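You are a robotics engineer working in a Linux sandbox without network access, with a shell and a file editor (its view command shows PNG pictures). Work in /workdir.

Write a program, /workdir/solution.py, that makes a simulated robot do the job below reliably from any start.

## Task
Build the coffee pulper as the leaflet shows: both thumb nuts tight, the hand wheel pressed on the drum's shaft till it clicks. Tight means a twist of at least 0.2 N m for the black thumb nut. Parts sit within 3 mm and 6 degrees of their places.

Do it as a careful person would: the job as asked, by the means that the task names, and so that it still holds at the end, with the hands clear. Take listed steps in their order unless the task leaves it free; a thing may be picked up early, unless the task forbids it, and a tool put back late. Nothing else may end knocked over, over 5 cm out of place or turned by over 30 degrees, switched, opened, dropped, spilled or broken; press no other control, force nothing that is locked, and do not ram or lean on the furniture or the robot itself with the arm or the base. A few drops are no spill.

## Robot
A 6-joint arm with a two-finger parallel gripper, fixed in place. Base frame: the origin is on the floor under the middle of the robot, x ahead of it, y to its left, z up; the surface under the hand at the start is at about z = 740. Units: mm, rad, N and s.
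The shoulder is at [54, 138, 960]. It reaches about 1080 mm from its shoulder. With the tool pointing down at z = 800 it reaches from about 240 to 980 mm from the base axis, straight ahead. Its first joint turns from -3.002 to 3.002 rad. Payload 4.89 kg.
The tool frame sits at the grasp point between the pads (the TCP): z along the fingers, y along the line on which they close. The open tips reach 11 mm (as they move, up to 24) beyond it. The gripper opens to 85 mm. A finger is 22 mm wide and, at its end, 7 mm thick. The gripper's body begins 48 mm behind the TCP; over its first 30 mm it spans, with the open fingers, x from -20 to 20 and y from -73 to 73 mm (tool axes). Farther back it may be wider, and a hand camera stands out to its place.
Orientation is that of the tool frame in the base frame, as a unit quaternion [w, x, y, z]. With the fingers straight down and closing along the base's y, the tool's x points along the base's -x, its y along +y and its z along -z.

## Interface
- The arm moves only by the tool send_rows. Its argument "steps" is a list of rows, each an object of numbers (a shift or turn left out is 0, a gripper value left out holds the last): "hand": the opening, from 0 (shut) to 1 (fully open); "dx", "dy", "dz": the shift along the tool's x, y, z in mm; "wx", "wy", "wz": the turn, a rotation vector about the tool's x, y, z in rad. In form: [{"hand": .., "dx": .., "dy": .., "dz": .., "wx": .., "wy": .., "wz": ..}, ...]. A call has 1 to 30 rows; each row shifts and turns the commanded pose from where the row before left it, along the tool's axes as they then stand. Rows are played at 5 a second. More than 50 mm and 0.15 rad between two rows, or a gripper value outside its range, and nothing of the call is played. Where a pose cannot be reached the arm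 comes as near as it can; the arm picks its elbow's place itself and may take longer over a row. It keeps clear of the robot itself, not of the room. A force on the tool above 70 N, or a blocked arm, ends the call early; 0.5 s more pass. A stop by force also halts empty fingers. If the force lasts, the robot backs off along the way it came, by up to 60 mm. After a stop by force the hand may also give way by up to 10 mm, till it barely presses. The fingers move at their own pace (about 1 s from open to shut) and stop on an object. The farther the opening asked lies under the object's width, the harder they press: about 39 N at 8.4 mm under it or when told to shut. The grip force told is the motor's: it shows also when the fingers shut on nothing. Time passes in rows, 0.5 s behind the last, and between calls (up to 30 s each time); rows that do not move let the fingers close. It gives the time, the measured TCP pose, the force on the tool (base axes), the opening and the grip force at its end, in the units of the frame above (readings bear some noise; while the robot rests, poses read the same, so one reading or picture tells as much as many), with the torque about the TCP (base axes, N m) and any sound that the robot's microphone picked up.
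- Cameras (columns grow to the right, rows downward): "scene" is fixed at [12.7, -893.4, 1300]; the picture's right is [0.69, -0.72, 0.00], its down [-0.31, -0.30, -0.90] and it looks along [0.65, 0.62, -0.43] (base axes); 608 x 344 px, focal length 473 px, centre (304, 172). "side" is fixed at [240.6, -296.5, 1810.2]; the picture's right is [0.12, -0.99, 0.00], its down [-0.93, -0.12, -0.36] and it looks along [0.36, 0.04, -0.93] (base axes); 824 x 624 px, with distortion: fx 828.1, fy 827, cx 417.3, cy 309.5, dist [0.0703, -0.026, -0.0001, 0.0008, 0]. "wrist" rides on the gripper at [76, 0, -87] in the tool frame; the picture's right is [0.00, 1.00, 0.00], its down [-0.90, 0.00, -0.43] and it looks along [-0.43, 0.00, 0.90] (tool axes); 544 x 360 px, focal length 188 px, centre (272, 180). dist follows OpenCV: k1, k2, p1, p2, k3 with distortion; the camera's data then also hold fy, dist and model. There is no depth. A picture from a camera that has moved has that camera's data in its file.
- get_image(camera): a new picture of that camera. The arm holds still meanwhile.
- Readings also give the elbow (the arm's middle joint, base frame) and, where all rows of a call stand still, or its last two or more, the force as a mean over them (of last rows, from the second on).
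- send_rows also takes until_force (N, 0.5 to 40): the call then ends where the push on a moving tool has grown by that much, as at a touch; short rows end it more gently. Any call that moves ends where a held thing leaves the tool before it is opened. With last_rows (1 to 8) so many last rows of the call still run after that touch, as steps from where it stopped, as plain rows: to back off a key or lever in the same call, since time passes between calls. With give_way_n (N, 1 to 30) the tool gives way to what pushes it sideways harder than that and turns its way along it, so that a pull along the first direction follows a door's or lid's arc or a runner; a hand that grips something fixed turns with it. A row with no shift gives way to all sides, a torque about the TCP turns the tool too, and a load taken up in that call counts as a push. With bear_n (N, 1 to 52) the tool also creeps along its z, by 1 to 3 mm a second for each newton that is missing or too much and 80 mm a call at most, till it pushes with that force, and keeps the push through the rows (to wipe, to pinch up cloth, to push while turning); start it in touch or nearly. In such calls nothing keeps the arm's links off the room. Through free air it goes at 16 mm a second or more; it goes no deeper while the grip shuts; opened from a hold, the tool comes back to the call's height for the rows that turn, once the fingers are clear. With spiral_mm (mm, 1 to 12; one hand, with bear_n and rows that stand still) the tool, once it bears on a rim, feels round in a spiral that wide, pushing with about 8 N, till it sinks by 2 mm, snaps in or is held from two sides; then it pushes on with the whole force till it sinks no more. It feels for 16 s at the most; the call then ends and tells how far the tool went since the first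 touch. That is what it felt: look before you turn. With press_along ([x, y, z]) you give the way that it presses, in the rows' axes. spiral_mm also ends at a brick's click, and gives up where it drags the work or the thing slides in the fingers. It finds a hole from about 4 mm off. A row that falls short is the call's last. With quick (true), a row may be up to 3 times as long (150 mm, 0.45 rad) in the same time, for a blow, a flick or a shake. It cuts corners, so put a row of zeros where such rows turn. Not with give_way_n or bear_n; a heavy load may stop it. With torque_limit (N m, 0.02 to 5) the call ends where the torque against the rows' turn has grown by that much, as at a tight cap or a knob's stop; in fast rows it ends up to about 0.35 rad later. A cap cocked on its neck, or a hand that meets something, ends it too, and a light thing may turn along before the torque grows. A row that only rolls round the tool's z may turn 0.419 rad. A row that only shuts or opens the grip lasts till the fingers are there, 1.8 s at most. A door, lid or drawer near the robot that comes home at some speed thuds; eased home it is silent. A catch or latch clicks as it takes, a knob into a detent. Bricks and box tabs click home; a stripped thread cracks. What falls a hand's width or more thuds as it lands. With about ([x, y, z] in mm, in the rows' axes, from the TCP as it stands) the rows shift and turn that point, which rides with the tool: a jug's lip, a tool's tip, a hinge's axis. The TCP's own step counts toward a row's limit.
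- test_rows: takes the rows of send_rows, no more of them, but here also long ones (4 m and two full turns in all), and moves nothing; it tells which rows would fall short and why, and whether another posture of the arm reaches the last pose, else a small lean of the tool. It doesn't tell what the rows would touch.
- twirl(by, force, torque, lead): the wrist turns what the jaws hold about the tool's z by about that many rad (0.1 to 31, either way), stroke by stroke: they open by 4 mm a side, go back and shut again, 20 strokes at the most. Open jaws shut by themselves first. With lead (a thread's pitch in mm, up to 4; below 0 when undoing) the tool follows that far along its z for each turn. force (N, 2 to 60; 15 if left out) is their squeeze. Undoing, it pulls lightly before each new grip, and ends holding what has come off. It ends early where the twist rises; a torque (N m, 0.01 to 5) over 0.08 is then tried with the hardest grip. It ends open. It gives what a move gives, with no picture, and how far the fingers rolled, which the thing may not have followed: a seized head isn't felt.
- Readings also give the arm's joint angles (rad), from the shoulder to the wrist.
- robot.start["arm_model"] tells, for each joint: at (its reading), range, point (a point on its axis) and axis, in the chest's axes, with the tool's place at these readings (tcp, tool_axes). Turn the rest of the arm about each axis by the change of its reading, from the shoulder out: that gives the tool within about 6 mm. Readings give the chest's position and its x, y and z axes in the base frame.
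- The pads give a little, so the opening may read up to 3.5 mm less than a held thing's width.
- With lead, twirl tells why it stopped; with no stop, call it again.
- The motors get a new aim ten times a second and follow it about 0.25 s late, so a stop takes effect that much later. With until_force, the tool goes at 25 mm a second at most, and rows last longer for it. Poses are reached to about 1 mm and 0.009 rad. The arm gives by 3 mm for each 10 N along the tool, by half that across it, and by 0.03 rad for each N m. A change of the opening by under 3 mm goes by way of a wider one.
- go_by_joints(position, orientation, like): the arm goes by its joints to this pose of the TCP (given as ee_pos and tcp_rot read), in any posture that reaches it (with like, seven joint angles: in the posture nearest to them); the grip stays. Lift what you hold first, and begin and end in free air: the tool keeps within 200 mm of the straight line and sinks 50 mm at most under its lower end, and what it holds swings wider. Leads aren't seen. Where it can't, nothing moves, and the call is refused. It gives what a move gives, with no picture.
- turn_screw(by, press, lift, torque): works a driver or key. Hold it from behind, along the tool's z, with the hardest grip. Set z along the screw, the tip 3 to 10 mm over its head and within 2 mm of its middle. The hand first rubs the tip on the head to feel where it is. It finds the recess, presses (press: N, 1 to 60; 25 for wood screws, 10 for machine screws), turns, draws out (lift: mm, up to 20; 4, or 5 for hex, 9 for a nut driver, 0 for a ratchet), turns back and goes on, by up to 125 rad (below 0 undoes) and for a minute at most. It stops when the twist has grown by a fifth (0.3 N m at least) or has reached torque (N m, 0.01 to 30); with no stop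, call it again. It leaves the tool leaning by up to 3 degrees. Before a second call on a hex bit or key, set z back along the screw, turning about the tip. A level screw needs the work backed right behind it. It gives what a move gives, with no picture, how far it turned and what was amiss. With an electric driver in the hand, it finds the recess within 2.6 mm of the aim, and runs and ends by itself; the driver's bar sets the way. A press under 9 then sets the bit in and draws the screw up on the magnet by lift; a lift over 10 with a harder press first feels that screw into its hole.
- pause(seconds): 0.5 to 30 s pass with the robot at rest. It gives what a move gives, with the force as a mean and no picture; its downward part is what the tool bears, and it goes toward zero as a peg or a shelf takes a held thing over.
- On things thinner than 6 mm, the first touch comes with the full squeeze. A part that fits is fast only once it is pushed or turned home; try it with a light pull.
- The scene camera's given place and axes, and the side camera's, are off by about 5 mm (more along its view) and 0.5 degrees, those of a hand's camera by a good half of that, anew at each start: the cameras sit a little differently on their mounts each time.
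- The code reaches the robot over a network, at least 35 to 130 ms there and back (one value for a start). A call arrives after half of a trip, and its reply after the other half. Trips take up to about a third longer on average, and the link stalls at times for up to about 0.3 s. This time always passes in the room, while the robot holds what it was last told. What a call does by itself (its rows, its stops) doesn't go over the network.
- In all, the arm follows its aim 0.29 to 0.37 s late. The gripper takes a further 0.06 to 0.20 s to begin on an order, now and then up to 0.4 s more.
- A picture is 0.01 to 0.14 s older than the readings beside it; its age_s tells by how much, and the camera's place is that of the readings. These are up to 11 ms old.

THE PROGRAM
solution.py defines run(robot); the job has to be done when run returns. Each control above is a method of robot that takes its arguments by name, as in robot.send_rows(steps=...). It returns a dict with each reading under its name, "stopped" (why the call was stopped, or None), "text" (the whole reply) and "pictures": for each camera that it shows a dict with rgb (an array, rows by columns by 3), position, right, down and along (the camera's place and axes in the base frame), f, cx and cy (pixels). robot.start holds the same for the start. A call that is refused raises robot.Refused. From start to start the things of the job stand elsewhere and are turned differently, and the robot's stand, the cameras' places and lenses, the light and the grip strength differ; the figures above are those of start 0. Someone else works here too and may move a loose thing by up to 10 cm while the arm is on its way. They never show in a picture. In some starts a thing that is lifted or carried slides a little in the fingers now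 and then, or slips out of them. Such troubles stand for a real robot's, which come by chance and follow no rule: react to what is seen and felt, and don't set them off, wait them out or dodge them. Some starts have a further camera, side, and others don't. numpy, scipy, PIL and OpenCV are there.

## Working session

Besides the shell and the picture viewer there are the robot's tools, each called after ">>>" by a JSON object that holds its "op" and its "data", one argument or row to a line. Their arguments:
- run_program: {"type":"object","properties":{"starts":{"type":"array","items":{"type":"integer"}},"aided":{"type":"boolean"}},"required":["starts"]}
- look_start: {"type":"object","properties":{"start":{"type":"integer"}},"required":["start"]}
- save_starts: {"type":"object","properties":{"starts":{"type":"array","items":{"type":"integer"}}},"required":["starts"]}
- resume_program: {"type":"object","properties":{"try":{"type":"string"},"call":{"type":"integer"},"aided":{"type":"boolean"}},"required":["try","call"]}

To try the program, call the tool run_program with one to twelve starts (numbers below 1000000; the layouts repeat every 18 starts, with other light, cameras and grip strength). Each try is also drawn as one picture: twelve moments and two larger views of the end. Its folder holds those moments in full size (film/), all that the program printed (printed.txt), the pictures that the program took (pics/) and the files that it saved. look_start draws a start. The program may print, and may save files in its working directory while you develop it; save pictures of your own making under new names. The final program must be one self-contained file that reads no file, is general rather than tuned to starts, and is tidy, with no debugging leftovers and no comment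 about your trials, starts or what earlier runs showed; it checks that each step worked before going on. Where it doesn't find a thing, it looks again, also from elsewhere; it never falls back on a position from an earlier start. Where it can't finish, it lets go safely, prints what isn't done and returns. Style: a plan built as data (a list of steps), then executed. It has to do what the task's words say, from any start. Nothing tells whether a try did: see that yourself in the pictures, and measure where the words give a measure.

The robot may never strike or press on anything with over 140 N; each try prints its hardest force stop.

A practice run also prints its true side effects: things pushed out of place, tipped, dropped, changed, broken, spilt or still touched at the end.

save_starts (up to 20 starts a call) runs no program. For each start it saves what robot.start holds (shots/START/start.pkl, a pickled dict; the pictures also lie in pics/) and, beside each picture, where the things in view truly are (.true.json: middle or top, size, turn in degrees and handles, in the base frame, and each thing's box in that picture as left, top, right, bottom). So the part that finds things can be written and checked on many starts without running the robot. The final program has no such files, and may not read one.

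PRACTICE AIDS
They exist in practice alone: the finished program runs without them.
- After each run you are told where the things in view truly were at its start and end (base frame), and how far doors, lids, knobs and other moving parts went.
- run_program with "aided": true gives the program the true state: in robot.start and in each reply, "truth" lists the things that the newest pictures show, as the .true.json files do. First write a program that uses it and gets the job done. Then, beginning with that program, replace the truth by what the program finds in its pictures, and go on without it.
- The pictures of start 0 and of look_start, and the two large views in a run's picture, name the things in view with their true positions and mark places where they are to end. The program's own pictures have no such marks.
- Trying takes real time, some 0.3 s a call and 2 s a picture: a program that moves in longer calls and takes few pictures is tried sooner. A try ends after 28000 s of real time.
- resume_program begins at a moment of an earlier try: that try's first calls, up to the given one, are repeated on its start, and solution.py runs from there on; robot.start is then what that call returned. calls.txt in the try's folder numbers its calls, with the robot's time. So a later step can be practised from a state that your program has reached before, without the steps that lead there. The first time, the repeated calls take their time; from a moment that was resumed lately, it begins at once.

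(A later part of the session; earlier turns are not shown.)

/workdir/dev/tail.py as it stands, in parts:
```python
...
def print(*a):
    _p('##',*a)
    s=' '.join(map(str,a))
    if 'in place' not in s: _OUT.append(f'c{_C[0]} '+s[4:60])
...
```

>>> {"op": "run_program", "data": {
  "starts": [324,325,327,328,330,333,334,338,339,340]
}}

```text
start 324: the program ran to its end; ended at 1103 s after 455 calls; force stops 0; side effects: none; picture: runs/026_start324/film.png
truly, at the start (base frame, mm): pulper frame middle [569.0, -199.0, 799.0], turned 36.0 degrees; copper drum middle [651.0, 49.0, 777.0], turned -175.0 degrees; breast plate middle [738.0, 62.0, 785.0], turned -85.0 degrees; bean chute middle [555.0, 37.0, 769.0], turned -85.0 degrees; bearing cap middle [750.0, -260.0, 746.0], turned 38.0 degrees; bearing cap middle [627.0, -578.0, 755.0], turned -102.0 degrees; cherry hopper middle [767.0, -555.0, 778.0], turned 24.0 degrees; black thumb nut middle [517.0, -452.0, 752.0], turned 144.0 degrees; black thumb nut middle [539.0, -366.0, 752.0], turned 42.0 degrees; hand wheel middle [609.0, -446.0, 775.0], turned -93.0 degrees
truly, at the end (base frame, mm): pulper frame middle [569.0, -199.0, 799.0], turned 36.0 degrees; copper drum middle [572.0, -175.0, 813.0], turned 126.0 degrees; breast plate middle [581.0, -217.0, 808.0], turned 36.0 degrees; bean chute middle [598.0, -239.0, 770.0], turned 37.0 degrees; bearing cap middle [612.0, -146.0, 826.0], turned 36.0 degrees; bearing cap middle [504.0, -225.0, 826.0], turned 37.0 degrees; cherry hopper middle [562.0, -189.0, 873.0], turned 36.0 degrees; black thumb nut middle [491.0, -207.0, 844.0], turned 45.0 degrees; black thumb nut middle [599.0, -127.0, 844.0], turned 41.0 degrees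; hand wheel middle [648.0, -119.0, 812.0], turned -54.0 degrees; coffee pulper leaflet middle [927.0, -107.0, 873.0], turned -88.0 degrees; left coffee pulper parts board middle [642.0, 54.0, 753.0], turned -85.0 degrees
the drum: in place
the right bearing cap: in place
the left bearing cap: in place
the right thumb nut: in place
the left thumb nut: in place
the breast plate: in place
the bean chute: in place
the hopper: in place
the hand wheel: in place
The pulper is built.

start 325: the program ran to its end; ended at 1687 s after 692 calls; force stops 0; side effects: none; picture: runs/026_start325/film.png
truly, at the start (base frame, mm): pulper frame middle [650.0, -452.0, 799.0], turned -46.0 degrees; copper drum middle [826.0, -253.0, 777.0], turned 133.0 degrees; breast plate middle [890.0, -313.0, 785.0], turned -137.0 degrees; bean chute middle [757.0, -185.0, 769.0], turned -137.0 degrees; bearing cap middle [412.0, -370.0, 746.0], turned 49.0 degrees; bearing cap middle [499.0, -534.0, 752.0], turned 88.0 degrees; cherry hopper middle [520.0, -663.0, 778.0], turned -135.0 degrees; black thumb nut middle [693.0, -591.0, 752.0], turned 179.0 degrees; black thumb nut middle [438.0, -805.0, 761.0], turned -117.0 degrees; hand wheel middle [360.0, -583.0, 775.0], turned -157.0 degrees; left coffee pulper parts board middle [824.0, -243.0, 753.0], turned -137.0 degrees
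truly, at the end (base frame, mm): pulper frame middle [650.0, -452.0, 799.0], turned -46.0 degrees; copper drum middle [674.0, -452.0, 813.0], turned 44.0 degrees; breast plate middle [634.0, -467.0, 808.0], turned -46.0 degrees; bean chute middle [615.0, -486.0, 770.0], turned -46.0 degrees; bearing cap middle [616.0, -391.0, 826.0], turned 134.0 degrees; bearing cap middle [709.0, -488.0, 826.0], turned 134.0 degrees; cherry hopper middle [658.0, -443.0, 873.0], turned -46.0 degrees; black thumb nut middle [725.0, -473.0, 844.0], turned 113.0 degrees; black thumb nut middle [632.0, -376.0, 844.0], turned -72.0 degrees; hand wheel middle [740.0, -520.0, 812.0], turned -137.0 degrees; coffee pulper leaflet middle [788.0, -694.0, 873.0], turned -136.0 degrees; left coffee pulper parts board middle [824.0, -243.0, 753.0], turned -137.0 degrees
the drum: in place
the right bearing cap: in place
the left bearing cap: in place
the right thumb nut: in place
the left thumb nut: in place
the breast plate: it does not go in
the breast plate: it has slipped out of the fingers
the breast plate: it has slipped out of the fingers
the breast plate: in place
the bean chute: in place
the hopper: in place
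the hand wheel: in place
The pulper is built.

start 327: the program ran to its end; ended at 1232 s after 523 calls; force stops 0; side effects: none; picture: runs/026_start327/film.png
truly, at the start (base frame, mm): pulper frame middle [315.0, 614.0, 799.0], turned -115.0 degrees; copper drum middle [145.0, 782.0, 777.0], turned -136.0 degrees; breast plate middle [203.0, 848.0, 785.0], turned -46.0 degrees; bean chute middle [78.0, 712.0, 769.0], turned -46.0 degrees; bearing cap middle [382.0, 478.0, 746.0], turned -124.0 degrees; bearing cap middle [440.0, 303.0, 746.0], turned -125.0 degrees; cherry hopper middle [538.0, 534.0, 778.0], turned -142.0 degrees; black thumb nut middle [699.0, 523.0, 752.0], turned -67.0 degrees; black thumb nut middle [749.0, 474.0, 752.0], turned -175.0 degrees; hand wheel middle [462.0, 392.0, 775.0], turned -45.0 degrees; left coffee pulper parts board middle [134.0, 781.0, 753.0], turned -46.0 degrees; yellow face cloth middle [30.0, 968.0, 760.0], its own corners [[-49.0, 909.0, 743.0], [56.0, 912.0, 743.0], [139.0, 1103.0, 743.0], [-69.0, 1024.0, 745.0]], 34% lying open
truly, at the end (base frame, mm): pulper frame middle [314.0, 614.0, 799.0], turned -115.0 degrees; copper drum middle [323.0, 591.0, 813.0], turned -25.0 degrees; breast plate middle [295.0, 623.0, 808.0], turned -114.0 degrees; bean chute middle [270.0, 635.0, 770.0], turned -115.0 degrees; bearing cap middle [303.0, 545.0, 826.0], turned -114.0 degrees; bearing cap middle [358.0, 668.0, 826.0], turned 65.0 degrees; cherry hopper middle [325.0, 609.0, 873.0], turned -115.0 degrees; black thumb nut middle [323.0, 537.0, 844.0], turned -143.0 degrees; black thumb nut middle [379.0, 658.0, 844.0], turned -124.0 degrees; hand wheel middle [283.0, 505.0,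 812.0], turned 155.0 degrees; coffee pulper leaflet middle [562.0, 783.0, 873.0], turned -43.0 degrees; left coffee pulper parts board middle [134.0, 781.0, 753.0], turned -46.0 degrees; right coffee pulper parts board middle [548.0, 400.0, 744.0], turned -45.0 degrees
the drum: in place
the right bearing cap: in place
the left bearing cap: in place
the right thumb nut: in place
the left thumb nut: in place
the breast plate: in place
the bean chute: in place
the hopper: in place
the hand wheel: in place
The pulper is built.

start 328: the program ran to its end; ended at 1322 s after 545 calls; force stops 0; side effects: none; picture: runs/026_start328/film.png
truly, at the start (base frame, mm): pulper frame middle [320.0, 617.0, 799.0], turned 48.0 degrees; copper drum middle [166.0, 841.0, 777.0], turned -135.0 degrees; breast plate middle [224.0, 907.0, 785.0], turned -45.0 degrees; bean chute middle [100.0, 770.0, 769.0], turned -45.0 degrees; bearing cap middle [588.0, 398.0, 755.0], turned -168.0 degrees; bearing cap middle [496.0, 277.0, 746.0], turned -159.0 degrees; cherry hopper middle [540.0, 595.0, 778.0], turned -53.0 degrees; black thumb nut middle [564.0, 492.0, 761.0], turned 143.0 degrees; black thumb nut middle [434.0, 356.0, 752.0], turned 44.0 degrees; hand wheel middle [365.0, 448.0, 774.0], turned 117.0 degrees; red sock middle [705.0, 348.0, 748.0], its own corners (two of the hem, then the upper outer ends) [[582.0, 270.0, 752.0], [748.0, 297.0, 748.0], [804.0, 463.0, 751.0], [750.0, 477.0, 756.0]], the middle of its top edge [683.0, 330.0, 746.0], 100% lying open; red sock middle [702.0, 350.0, 742.0], its own corners (two of the hem, then the upper outer ends) [[579.0, 273.0, 744.0], [746.0, 300.0, 742.0], [802.0, 466.0, 743.0], [745.0,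 482.0, 745.0]], the middle of its top edge [680.0, 333.0, 741.0], 100% lying open
truly, at the end (base frame, mm): pulper frame middle [320.0, 617.0, 799.0], turned 48.0 degrees; copper drum middle [319.0, 641.0, 813.0], turned 138.0 degrees; breast plate middle [337.0, 603.0, 808.0], turned 48.0 degrees; bean chute middle [356.0, 585.0, 770.0], turned 47.0 degrees; bearing cap middle [352.0, 679.0, 826.0], turned -132.0 degrees; bearing cap middle [262.0, 579.0, 826.0], turned -132.0 degrees; cherry hopper middle [311.0, 626.0, 873.0], turned 48.0 degrees; black thumb nut middle [336.0, 693.0, 844.0], turned 165.0 degrees; black thumb nut middle [246.0, 594.0, 844.0], turned 71.0 degrees; hand wheel middle [382.0, 712.0, 812.0], turned -42.0 degrees; coffee pulper leaflet middle [529.0, 890.0, 873.0], turned -46.0 degrees; left coffee pulper parts board middle [156.0, 840.0, 753.0], turned -45.0 degrees
the drum: in place
the right bearing cap: in place
the left bearing cap: in place
the right thumb nut: in place
the left thumb nut: in place
the breast plate: in place
the bean chute: in place
the hopper: in place
the hand wheel: in place
The pulper is built.

start 330: the program ran to its end; ended at 1507 s after 674 calls; force stops 0; side effects: none; picture: runs/026_start330/film.png
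truly, at the start (base frame, mm): pulper frame middle [721.0, -37.0, 799.0], turned -3.0 degrees; copper drum middle [681.0, 193.0, 777.0], turned -172.0 degrees; breast plate middle [767.0, 211.0, 785.0], turned -82.0 degrees; bean chute middle [586.0, 176.0, 769.0], turned -82.0 degrees; bearing cap middle [572.0, -413.0, 752.0], turned -115.0 degrees; bearing cap middle [559.0, -480.0, 746.0], turned 169.0 degrees; cherry hopper middle [807.0, -255.0, 778.0], turned -166.0 degrees; black thumb nut middle [555.0, -343.0, 752.0], turned 118.0 degrees; black thumb nut middle [644.0, -193.0, 752.0], turned 16.0 degrees; hand wheel middle [712.0, -417.0, 775.0], turned -91.0 degrees; left coffee pulper parts board middle [672.0, 198.0, 753.0], turned -82.0 degrees
truly, at the end (base frame, mm): pulper frame middle [721.0, -37.0, 799.0], turned -3.0 degrees; copper drum middle [739.0, -20.0, 813.0], turned 87.0 degrees; breast plate middle [720.0, -58.0, 808.0], turned -3.0 degrees; bean chute middle [719.0, -86.0, 770.0], turned -3.0 degrees; bearing cap middle [788.0, -21.0, 826.0], turned -3.0 degrees; bearing cap middle [656.0, -15.0, 826.0], turned 178.0 degrees; cherry hopper middle [723.0, -24.0, 873.0], turned -3.0 degrees; black thumb nut middle [656.0, 6.0, 844.0], turned 148.0 degrees; black thumb nut middle [790.0, 0.0, 844.0], turned -33.0 degrees; hand wheel middle [834.0, -25.0, 812.0], turned 89.0 degrees; coffee pulper leaflet middle [988.0, -81.0, 873.0], turned -90.0 degrees; left coffee pulper parts board middle [672.0, 198.0, 753.0], turned -82.0 degrees
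the drum: in place
the right bearing cap: in place
the left bearing cap: in place
the right thumb nut: it has been moved
the right thumb nut: in place
the left thumb nut: in place
the breast plate: in place
the bean chute: in place
the hopper: in place
the hand wheel: it has been moved
the hand wheel: in place
The pulper is built.

start 333: the program ran to its end; ended at 1192 s after 488 calls; force stops 0; side effects: none; picture: runs/026_start333/film.png
truly, at the start (base frame, mm): pulper frame middle [668.0, -270.0, 799.0], turned -74.0 degrees; copper drum middle [631.0, -33.0, 777.0], turned 180.0 degrees; breast plate middle [718.0, -27.0, 785.0], turned -90.0 degrees; bean chute middle [534.0, -37.0, 769.0], turned -90.0 degrees; bearing cap middle [445.0, -516.0, 746.0], turned -52.0 degrees; bearing cap middle [378.0, -375.0, 746.0], turned -69.0 degrees; cherry hopper middle [686.0, -501.0, 778.0], turned -90.0 degrees; black thumb nut middle [514.0, -381.0, 752.0], turned -174.0 degrees; black thumb nut middle [746.0, -408.0, 752.0], turned 162.0 degrees; hand wheel middle [554.0, -500.0, 775.0], turned -90.0 degrees; yellow face cloth middle [656.0, 213.0, 760.0], its own corners [[558.0, 227.0, 743.0], [635.0, 155.0, 743.0], [829.0, 232.0, 743.0], [625.0, 323.0, 745.0]], 34% lying open; left coffee pulper parts board middle [622.0, -27.0, 753.0], turned -90.0 degrees
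truly, at the end (base frame, mm): pulper frame middle [668.0, -270.0, 799.0], turned -74.0 degrees; copper drum middle [690.0, -282.0, 813.0], turned 16.0 degrees; breast plate middle [648.0, -276.0, 808.0], turned -74.0 degrees; bean chute middle [621.0, -283.0, 770.0], turned -75.0 degrees; bearing cap middle [705.0, -330.0, 826.0], turned 106.0 degrees; bearing cap middle [668.0, -200.0, 826.0], turned -74.0 degrees; cherry hopper middle [680.0, -267.0, 873.0], turned -74.0 degrees; black thumb nut middle [688.0, -195.0, 844.0], turned -168.0 degrees; black thumb nut middle [725.0, -324.0, 844.0], turned -167.0 degrees; hand wheel middle [716.0, -373.0, 812.0], turned 17.0 degrees; coffee pulper leaflet middle [899.0, -255.0, 873.0], turned -91.0 degrees; right coffee pulper parts board middle [620.0, -555.0, 744.0], turned -90.0 degrees
the drum: in place
the right bearing cap: in place
the left bearing cap: in place
the right thumb nut: in place
the left thumb nut: in place
the breast plate: in place
the bean chute: in place
the hopper: in place
the hand wheel: in place
The pulper is built.

start 334: the program ran to its end; ended at 2664 s after 1033 calls; force stops 0; side effects: none; picture: runs/026_start334/film.png
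truly, at the start (base frame, mm): pulper frame middle [517.0, 1.0, 799.0], turned -162.0 degrees; copper drum middle [623.0, 229.0, 777.0], turned 178.0 degrees; breast plate middle [710.0, 232.0, 785.0], turned -92.0 degrees; bean chute middle [526.0, 229.0, 769.0], turned -92.0 degrees; bearing cap middle [842.0, -348.0, 746.0], turned -36.0 degrees; bearing cap middle [527.0, -390.0, 752.0], turned -153.0 degrees; cherry hopper middle [736.0, -251.0, 778.0], turned -90.0 degrees; black thumb nut middle [618.0, -289.0, 761.0], turned 148.0 degrees; black thumb nut middle [699.0, -386.0, 761.0], turned -153.0 degrees; hand wheel middle [592.0, -183.0, 775.0], turned 93.0 degrees; right coffee pulper parts board middle [670.0, -305.0, 744.0], turned -90.0 degrees
truly, at the end (base frame, mm): pulper frame middle [517.0, 1.0, 799.0], turned -163.0 degrees; copper drum middle [506.0, -21.0, 813.0], turned -73.0 degrees; breast plate middle [526.0, 78.0, 767.0], turned -146.0 degrees; bean chute middle [526.0, 229.0, 769.0], turned -92.0 degrees; bearing cap middle [586.0, 5.0, 826.0], turned 18.0 degrees; bearing cap middle [458.0, -37.0, 826.0], turned 18.0 degrees; cherry hopper middle [736.0, -251.0, 778.0], turned -90.0 degrees; black thumb nut middle [465.0, -57.0, 844.0], turned 119.0 degrees; black thumb nut middle [593.0, -17.0, 844.0], turned -151.0 degrees; hand wheel middle [592.0, -183.0, 775.0], turned 93.0 degrees; left coffee pulper parts board middle [615.0, 236.0, 753.0], turned -92.0 degrees
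the drum: in place
the right bearing cap: in place
the left bearing cap: in place
the right thumb nut: in place
the left thumb nut: in place
the breast plate: it has slipped out of the fingers
the breast plate: it does not go in
the breast plate: it has slipped out of the fingers
the breast plate: there is no way to grasp it
the breast plate: there is no way to grasp it
the breast plate: there is no way to grasp it
the breast plate: there is no way to grasp it
the breast plate: there is no way to grasp it
the breast plate: there is no way to grasp it
the breast plate: there is no way to grasp it
the breast plate: there is no way to grasp it
the breast plate: there is no way to grasp it
the breast plate: there is no way to grasp it
the breast plate: there is no way to grasp it
Not done: the breast plate, the bean chute, the hopper, the hand wheel

start 338: the program ran to its end; ended at 1074 s after 432 calls; force stops 0; side effects: none; picture: runs/026_start338/film.png
truly, at the start (base frame, mm): pulper frame middle [581.0, -142.0, 799.0], turned 105.0 degrees; copper drum middle [683.0, 136.0, 777.0], turned 175.0 degrees; breast plate middle [771.0, 134.0, 785.0], turned -95.0 degrees; bean chute middle [587.0, 140.0, 769.0], turned -95.0 degrees; bearing cap middle [492.0, -416.0, 746.0], turned -94.0 degrees; bearing cap middle [762.0, -222.0, 746.0], turned 121.0 degrees; cherry hopper middle [736.0, -351.0, 778.0], turned -90.0 degrees; black thumb nut middle [554.0, -358.0, 761.0], turned 175.0 degrees; black thumb nut middle [761.0, -503.0, 761.0], turned 14.0 degrees; hand wheel middle [761.0, -58.0, 766.0], turned 88.0 degrees; right coffee pulper parts board middle [670.0, -405.0, 744.0], turned -90.0 degrees
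truly, at the end (base frame, mm): pulper frame middle [581.0, -142.0, 799.0], turned 105.0 degrees; copper drum middle [559.0, -130.0, 813.0], turned -166.0 degrees; breast plate middle [602.0, -137.0, 808.0], turned 105.0 degrees; bean chute middle [628.0, -129.0, 770.0], turned 105.0 degrees; bearing cap middle [580.0, -211.0, 826.0], turned -75.0 degrees; bearing cap middle [547.0, -82.0, 826.0], turned 104.0 degrees; cherry hopper middle [569.0, -145.0, 873.0], turned 105.0 degrees; black thumb nut middle [525.0, -87.0, 844.0], turned -124.0 degrees; black thumb nut middle [559.0, -217.0, 844.0], turned 16.0 degrees; hand wheel middle [536.0, -38.0, 812.0], turned 14.0 degrees; left coffee pulper parts board middle [675.0, 142.0, 753.0], turned -95.0 degrees; coffee pulper leaflet middle [930.0, -161.0, 873.0], turned -90.0 degrees
the drum: in place
the right bearing cap: in place
the left bearing cap: in place
the right thumb nut: in place
the left thumb nut: in place
the breast plate: in place
the bean chute: in place
the hopper: in place
the hand wheel: in place
The pulper is built.

start 339: the program ran to its end; ended at 2267 s after 939 calls; force stops 0; side effects: none; picture: runs/026_start339/film.png
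truly, at the start (base frame, mm): pulper frame middle [673.0, 76.0, 799.0], turned -1.0 degrees; copper drum middle [637.0, 333.0, 777.0], turned -176.0 degrees; breast plate middle [724.0, 346.0, 785.0], turned -86.0 degrees; bean chute middle [541.0, 322.0, 769.0], turned -86.0 degrees; bearing cap middle [497.0, -195.0, 746.0], turned 71.0 degrees; bearing cap middle [429.0, -101.0, 746.0], turned -71.0 degrees; cherry hopper middle [756.0, -138.0, 778.0], turned 163.0 degrees; black thumb nut middle [587.0, -262.0, 761.0], turned -14.0 degrees; black thumb nut middle [653.0, -287.0, 761.0], turned 177.0 degrees; hand wheel middle [599.0, -75.0, 774.0], turned 85.0 degrees; right coffee pulper parts board middle [670.0, -205.0, 744.0], turned -90.0 degrees; red sock middle [694.0, -403.0, 748.0], its own corners (two of the hem, then the upper outer ends) [[553.0, -371.0, 752.0], [689.0, -469.0, 748.0], [846.0, -391.0, 751.0], [818.0, -343.0, 756.0]], the middle of its top edge [666.0, -399.0, 746.0], 100% lying open; red sock middle [694.0, -399.0, 742.0], its own corners (two of the hem, then the upper outer ends) [[552.0, -367.0, 744.0], [689.0, -466.0, 742.0], [847.0, -388.0, 743.0], [817.0, -336.0, 745.0]], the middle of its top edge [666.0, -395.0, 741.0], 100% lying open
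truly, at the end (base frame, mm): pulper frame middle [673.0, 76.0, 799.0], turned -1.0 degrees; copper drum middle [691.0, 93.0, 813.0], turned 89.0 degrees; breast plate middle [674.0, 55.0, 808.0], turned -1.0 degrees; bean chute middle [672.0, 27.0, 770.0], turned -1.0 degrees; bearing cap middle [607.0, 94.0, 826.0], turned -1.0 degrees; bearing cap middle [741.0, 93.0, 826.0], turned -1.0 degrees; cherry hopper middle [674.0, 87.0, 873.0], turned -1.0 degrees; black thumb nut middle [741.0, 115.0, 844.0], turned -44.0 degrees; black thumb nut middle [607.0, 117.0, 844.0], turned -121.0 degrees; hand wheel middle [786.0, 92.0, 812.0], turned -91.0 degrees; coffee pulper leaflet middle [942.0, 66.0, 873.0], turned -90.0 degrees
the drum: in place
the right bearing cap: in place
the left bearing cap: the fingers did not get hold of it
the left bearing cap: it is not where it was
the left bearing cap: in place
the right thumb nut: in place
the left thumb nut: it has slipped out of the fingers
the left thumb nut: in place
the breast plate: in place
the bean chute: in place
the hopper: in place
the hand wheel: it has slipped out of the fingers
the hand wheel: it has slipped out of the fingers
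the hand wheel: it has slipped out of the fingers
the hand wheel: in place
The pulper is built.

start 340: the program ran to its end; ended at 1283 s after 504 calls; force stops 0; side effects: none; picture: runs/026_start340/film.png
truly, at the start (base frame, mm): pulper frame middle [453.0, 568.0, 799.0], turned 34.0 degrees; copper drum middle [309.0, 743.0, 777.0], turned -139.0 degrees; breast plate middle [371.0, 805.0, 785.0], turned -49.0 degrees; bean chute middle [239.0, 676.0, 769.0], turned -49.0 degrees; bearing cap middle [806.0, 496.0, 746.0], turned 45.0 degrees; bearing cap middle [394.0, 370.0, 746.0], turned 169.0 degrees; cherry hopper middle [630.0, 484.0, 778.0], turned -43.0 degrees; black thumb nut middle [557.0, 223.0, 752.0], turned -137.0 degrees; black thumb nut middle [750.0, 405.0, 761.0], turned 21.0 degrees; hand wheel middle [534.0, 345.0, 775.0], turned 62.0 degrees; red sock middle [811.0, 242.0, 748.0], its own corners (two of the hem, then the upper outer ends) [[688.0, 164.0, 752.0], [854.0, 191.0, 748.0], [910.0, 358.0, 751.0], [855.0, 372.0, 756.0]], the middle of its top edge [788.0, 225.0, 746.0], 100% lying open; right coffee pulper parts board middle [654.0, 364.0, 744.0], turned -45.0 degrees; red sock middle [808.0, 245.0, 742.0], its own corners (two of the hem, then the upper outer ends) [[685.0, 167.0, 744.0], [852.0, 194.0, 742.0], [908.0, 361.0, 743.0], [851.0, 376.0, 745.0]], the middle of its top edge [786.0, 227.0, 741.0], 100% lying open
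truly, at the end (base frame, mm): pulper frame middle [453.0, 568.0, 799.0], turned 34.0 degrees; copper drum middle [457.0, 592.0, 813.0], turned 124.0 degrees; breast plate middle [465.0, 550.0, 808.0], turned 34.0 degrees; bean chute middle [479.0, 528.0, 770.0], turned 34.0 degrees; bearing cap middle [387.0, 546.0, 826.0], turned -146.0 degrees; bearing cap middle [498.0, 620.0, 826.0], turned -146.0 degrees; cherry hopper middle [446.0, 578.0, 873.0], turned 34.0 degrees; black thumb nut middle [375.0, 564.0, 844.0], turned -96.0 degrees; black thumb nut middle [487.0, 638.0, 844.0], turned -37.0 degrees; hand wheel middle [536.0, 645.0, 812.0], turned -56.0 degrees; coffee pulper leaflet middle [646.0, 746.0, 873.0], turned -45.0 degrees; left coffee pulper parts board middle [299.0, 741.0, 753.0], turned -49.0 degrees
the drum: in place
the right bearing cap: in place
the left bearing cap: in place
the right thumb nut: in place
the left thumb nut: in place
the breast plate: in place
the bean chute: in place
the hopper: in place
the hand wheel: in place
The pulper is built.
```

```bash
cd /workdir; cmp solution.py runs/026_start340/solution.py && echo "solution.py = the one that ran"; grep -n -E "open\(|pickle|truth|dev only" solution.py; cat > /tmp/m.py <<'E'
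import numpy as np
# frame, drum, plate, chute, cap, cap, hopper, nut, nut, wheel: true end middles and headings
D={324:[(569,-199,799,36),(572,-175,813,126),(581,-217,808,36),(598,-239,770,37),(612,-146,826,36),(504,-225,826,37),(562,-189,873,36),(491,-207,844,0),(599,-127,844,0),(648,-119,812,-54)],
325:[(650,-452,799,-46),(674,-452,813,44),(634,-467,808,-46),(615,-486,770,-46),(616,-391,826,134),(709,-488,826,134),(658,-443,873,-46),(725,-473,844,0),(632,-376,844,0),(740,-520,812,-137)],
327:[(314,614,799,-115),(323,591,813,-25),(295,623,808,-114),(270,635,770,-115),(303,545,826,-114),(358,668,826,65),(325,609,873,-115),(323,537,844,0),(379,658,844,0),(283,505,812,155)],
328:[(320,617,799,48),(319,641,813,138),(337,603,808,48),(356,585,770,47),(352,679,826,-132),(262,579,826,-132),(311,626,873,48),(336,693,844,0),(246,594,844,0),(382,712,812,-42)],
330:[(721,-37,799,-3),(739,-20,813,87),(720,-58,808,-3),(719,-86,770,-3),(788,-21,826,-3),(656,-15,826,178),(723,-24,873,-3),(656,6,844,0),(790,0,844,0),(834,-25,812,89)],
333:[(668,-270,799,-74),(690,-282,813,16),(648,-276,808,-74),(621,-283,770,-75),(705,-330,826,106),(668,-200,826,-74),(680,-267,873,-74),(688,-195,844,0),(725,-324,844,0),(716,-373,812,17)],
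338:[(581,-142,799,105),(559,-130,813,-166),(602,-137,808,105),(628,-129,770,105),(580,-211,826,-75),(547,-82,826,104),(569,-145,873,105),(525,-87,844,0),(559,-217,844,0),(536,-38,812,14)],
339:[(673,76,799,-1),(691,93,813,89),(674,55,808,-1),(672,27,770,-1),(607,94,826,-1),(741,93,826,-1),(674,87,873,-1),(741,115,844,0),(607,117,844,0),(786,92,812,-91)],
340:[(453,568,799,34),(457,592,813,124),(465,550,808,34),(479,528,770,34),(387,546,826,-146),(498,620,826,-146),(446,578,873,34),(375,564,844,0),(487,638,844,0),(536,645,812,-56)]}
names='drum plate chute cap cap hopper nut nut wheel'.split()
want=[(18,0,74),(0,-39.5,68),(0,-66.3,29),(67,0,86),(67,0,86),(0,-5.5,133),(67,22,104),(67,22,104),(112.5,0,74)]
for s,v in D.items():
    f=np.array(v[0],float); a=np.radians(f[3]); R=np.array([[np.cos(a),np.sin(a)],[-np.sin(a),np.cos(a)]]); out=[]
    for n,p,w in zip(names,v[1:],want):
        l=np.r_[R@(np.array(p[:2])-f[:2])+(0,-18),p[2]-740]
        if n in('cap','nut'): l[0]=abs(l[0])
        d=(p[3]-f[3]-(90 if n in('drum','wheel') else 0)); d=0 if n=='nut' else (d+90)%180-90 if n in('cap','wheel') else (d+180)%360-180
        out.append(f'{n} {np.linalg.norm(l-w):.1f}/{d:.0f}')
    print(s,*out)
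E
python /tmp/m.py
```

```text
solution.py = the one that ran
324 drum 1.8/0 plate 0.9/0 chute 1.5/1 cap 1.1/0 cap 1.2/1 hopper 0.4/0 nut 1.0/0 nut 0.7/0 wheel 2.6/0
325 drum 1.8/0 plate 0.5/0 chute 1.1/0 cap 0.5/0 cap 0.6/0 hopper 1.0/0 nut 0.7/0 nut 0.2/0 wheel 2.3/-1
327 drum 1.4/0 plate 0.5/1 chute 1.2/0 cap 1.2/1 cap 1.1/0 hopper 0.4/0 nut 1.2/0 nut 0.5/0 wheel 2.1/0
328 drum 1.8/0 plate 1.1/0 chute 1.1/-1 cap 0.6/0 cap 0.3/0 hopper 0.7/0 nut 1.1/0 nut 0.6/0 wheel 2.1/0
330 drum 1.4/0 plate 0.5/0 chute 1.4/0 cap 1.8/0 cap 1.1/1 hopper 1.4/0 nut 0.5/0 nut 0.6/0 wheel 2.0/2
333 drum 1.1/0 plate 0.7/0 chute 1.2/-1 cap 1.3/0 cap 1.3/0 hopper 0.4/0 nut 0.4/0 nut 0.6/0 wheel 2.0/1
338 drum 1.2/-1 plate 0.6/0 chute 1.2/0 cap 1.0/0 cap 0.7/-1 hopper 0.2/0 nut 0.6/0 nut 0.7/0 wheel 2.5/-1
339 drum 1.3/0 plate 1.5/0 chute 1.2/0 cap 1.3/0 cap 0.7/0 hopper 1.7/0 nut 0.4/0 nut 0.3/0 wheel 2.0/0
340 drum 1.6/0 plate 0.2/0 chute 1.4/0 cap 0.7/0 cap 0.6/0 hopper 0.4/0 nut 0.3/0 nut 1.0/0 wheel 2.2/0
```

View /workdir/runs/026_start334/film.png

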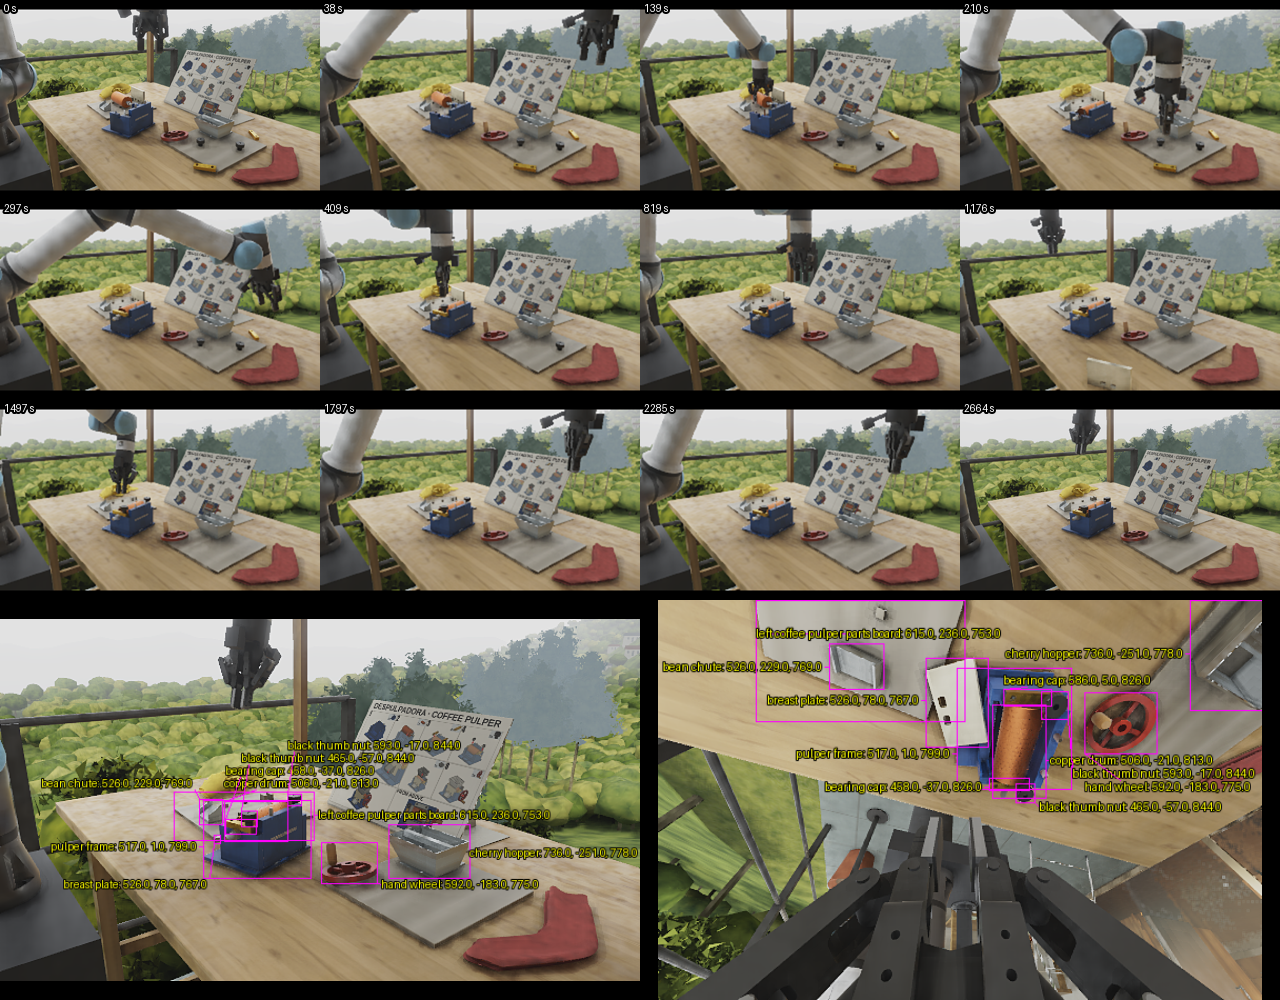

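View /workdir/runs/026_start339/film.png

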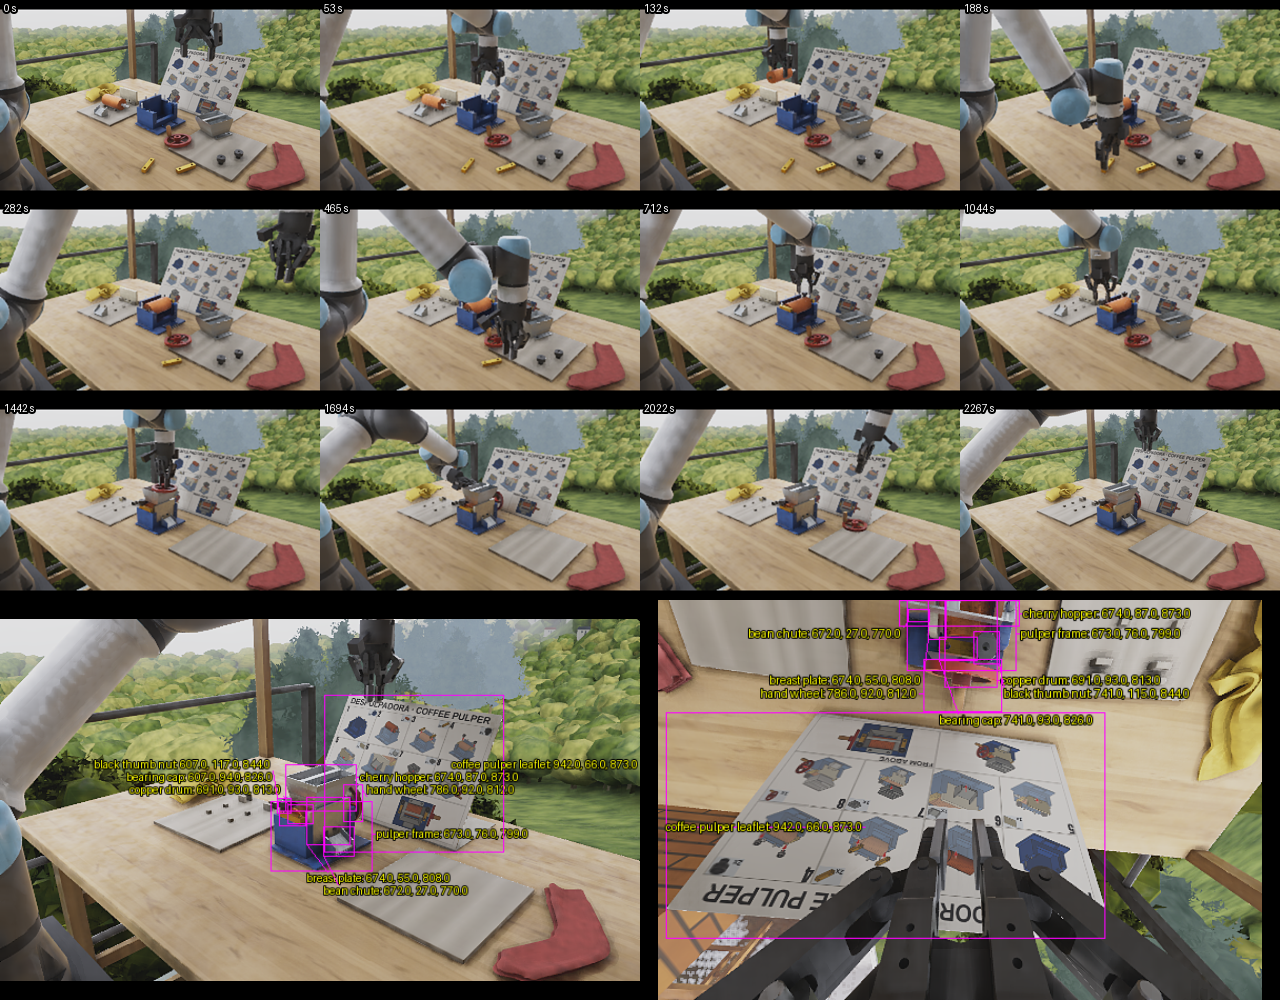

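View /workdir/runs/026_start325/film.png

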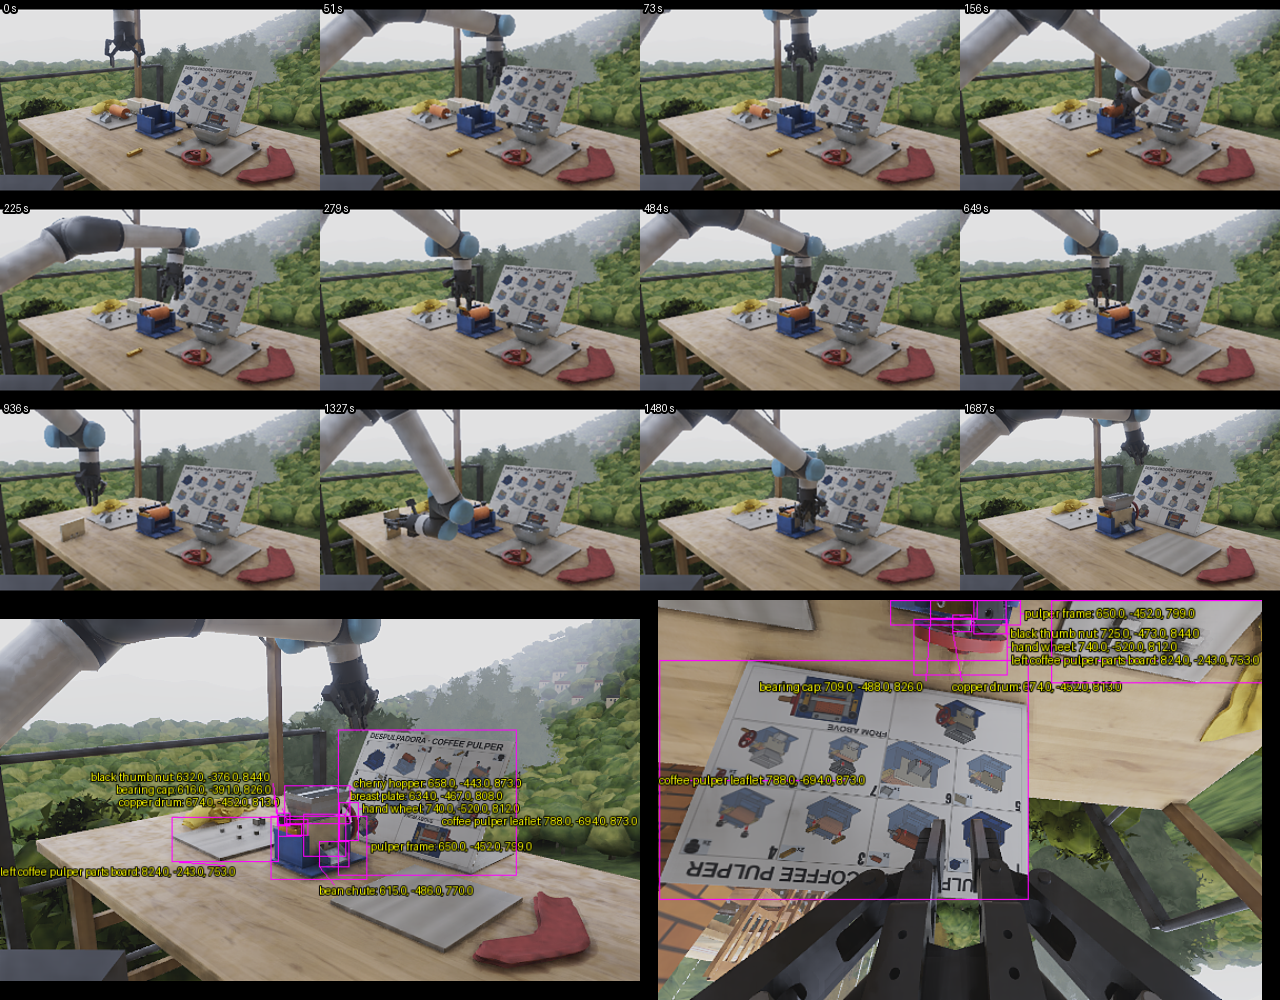

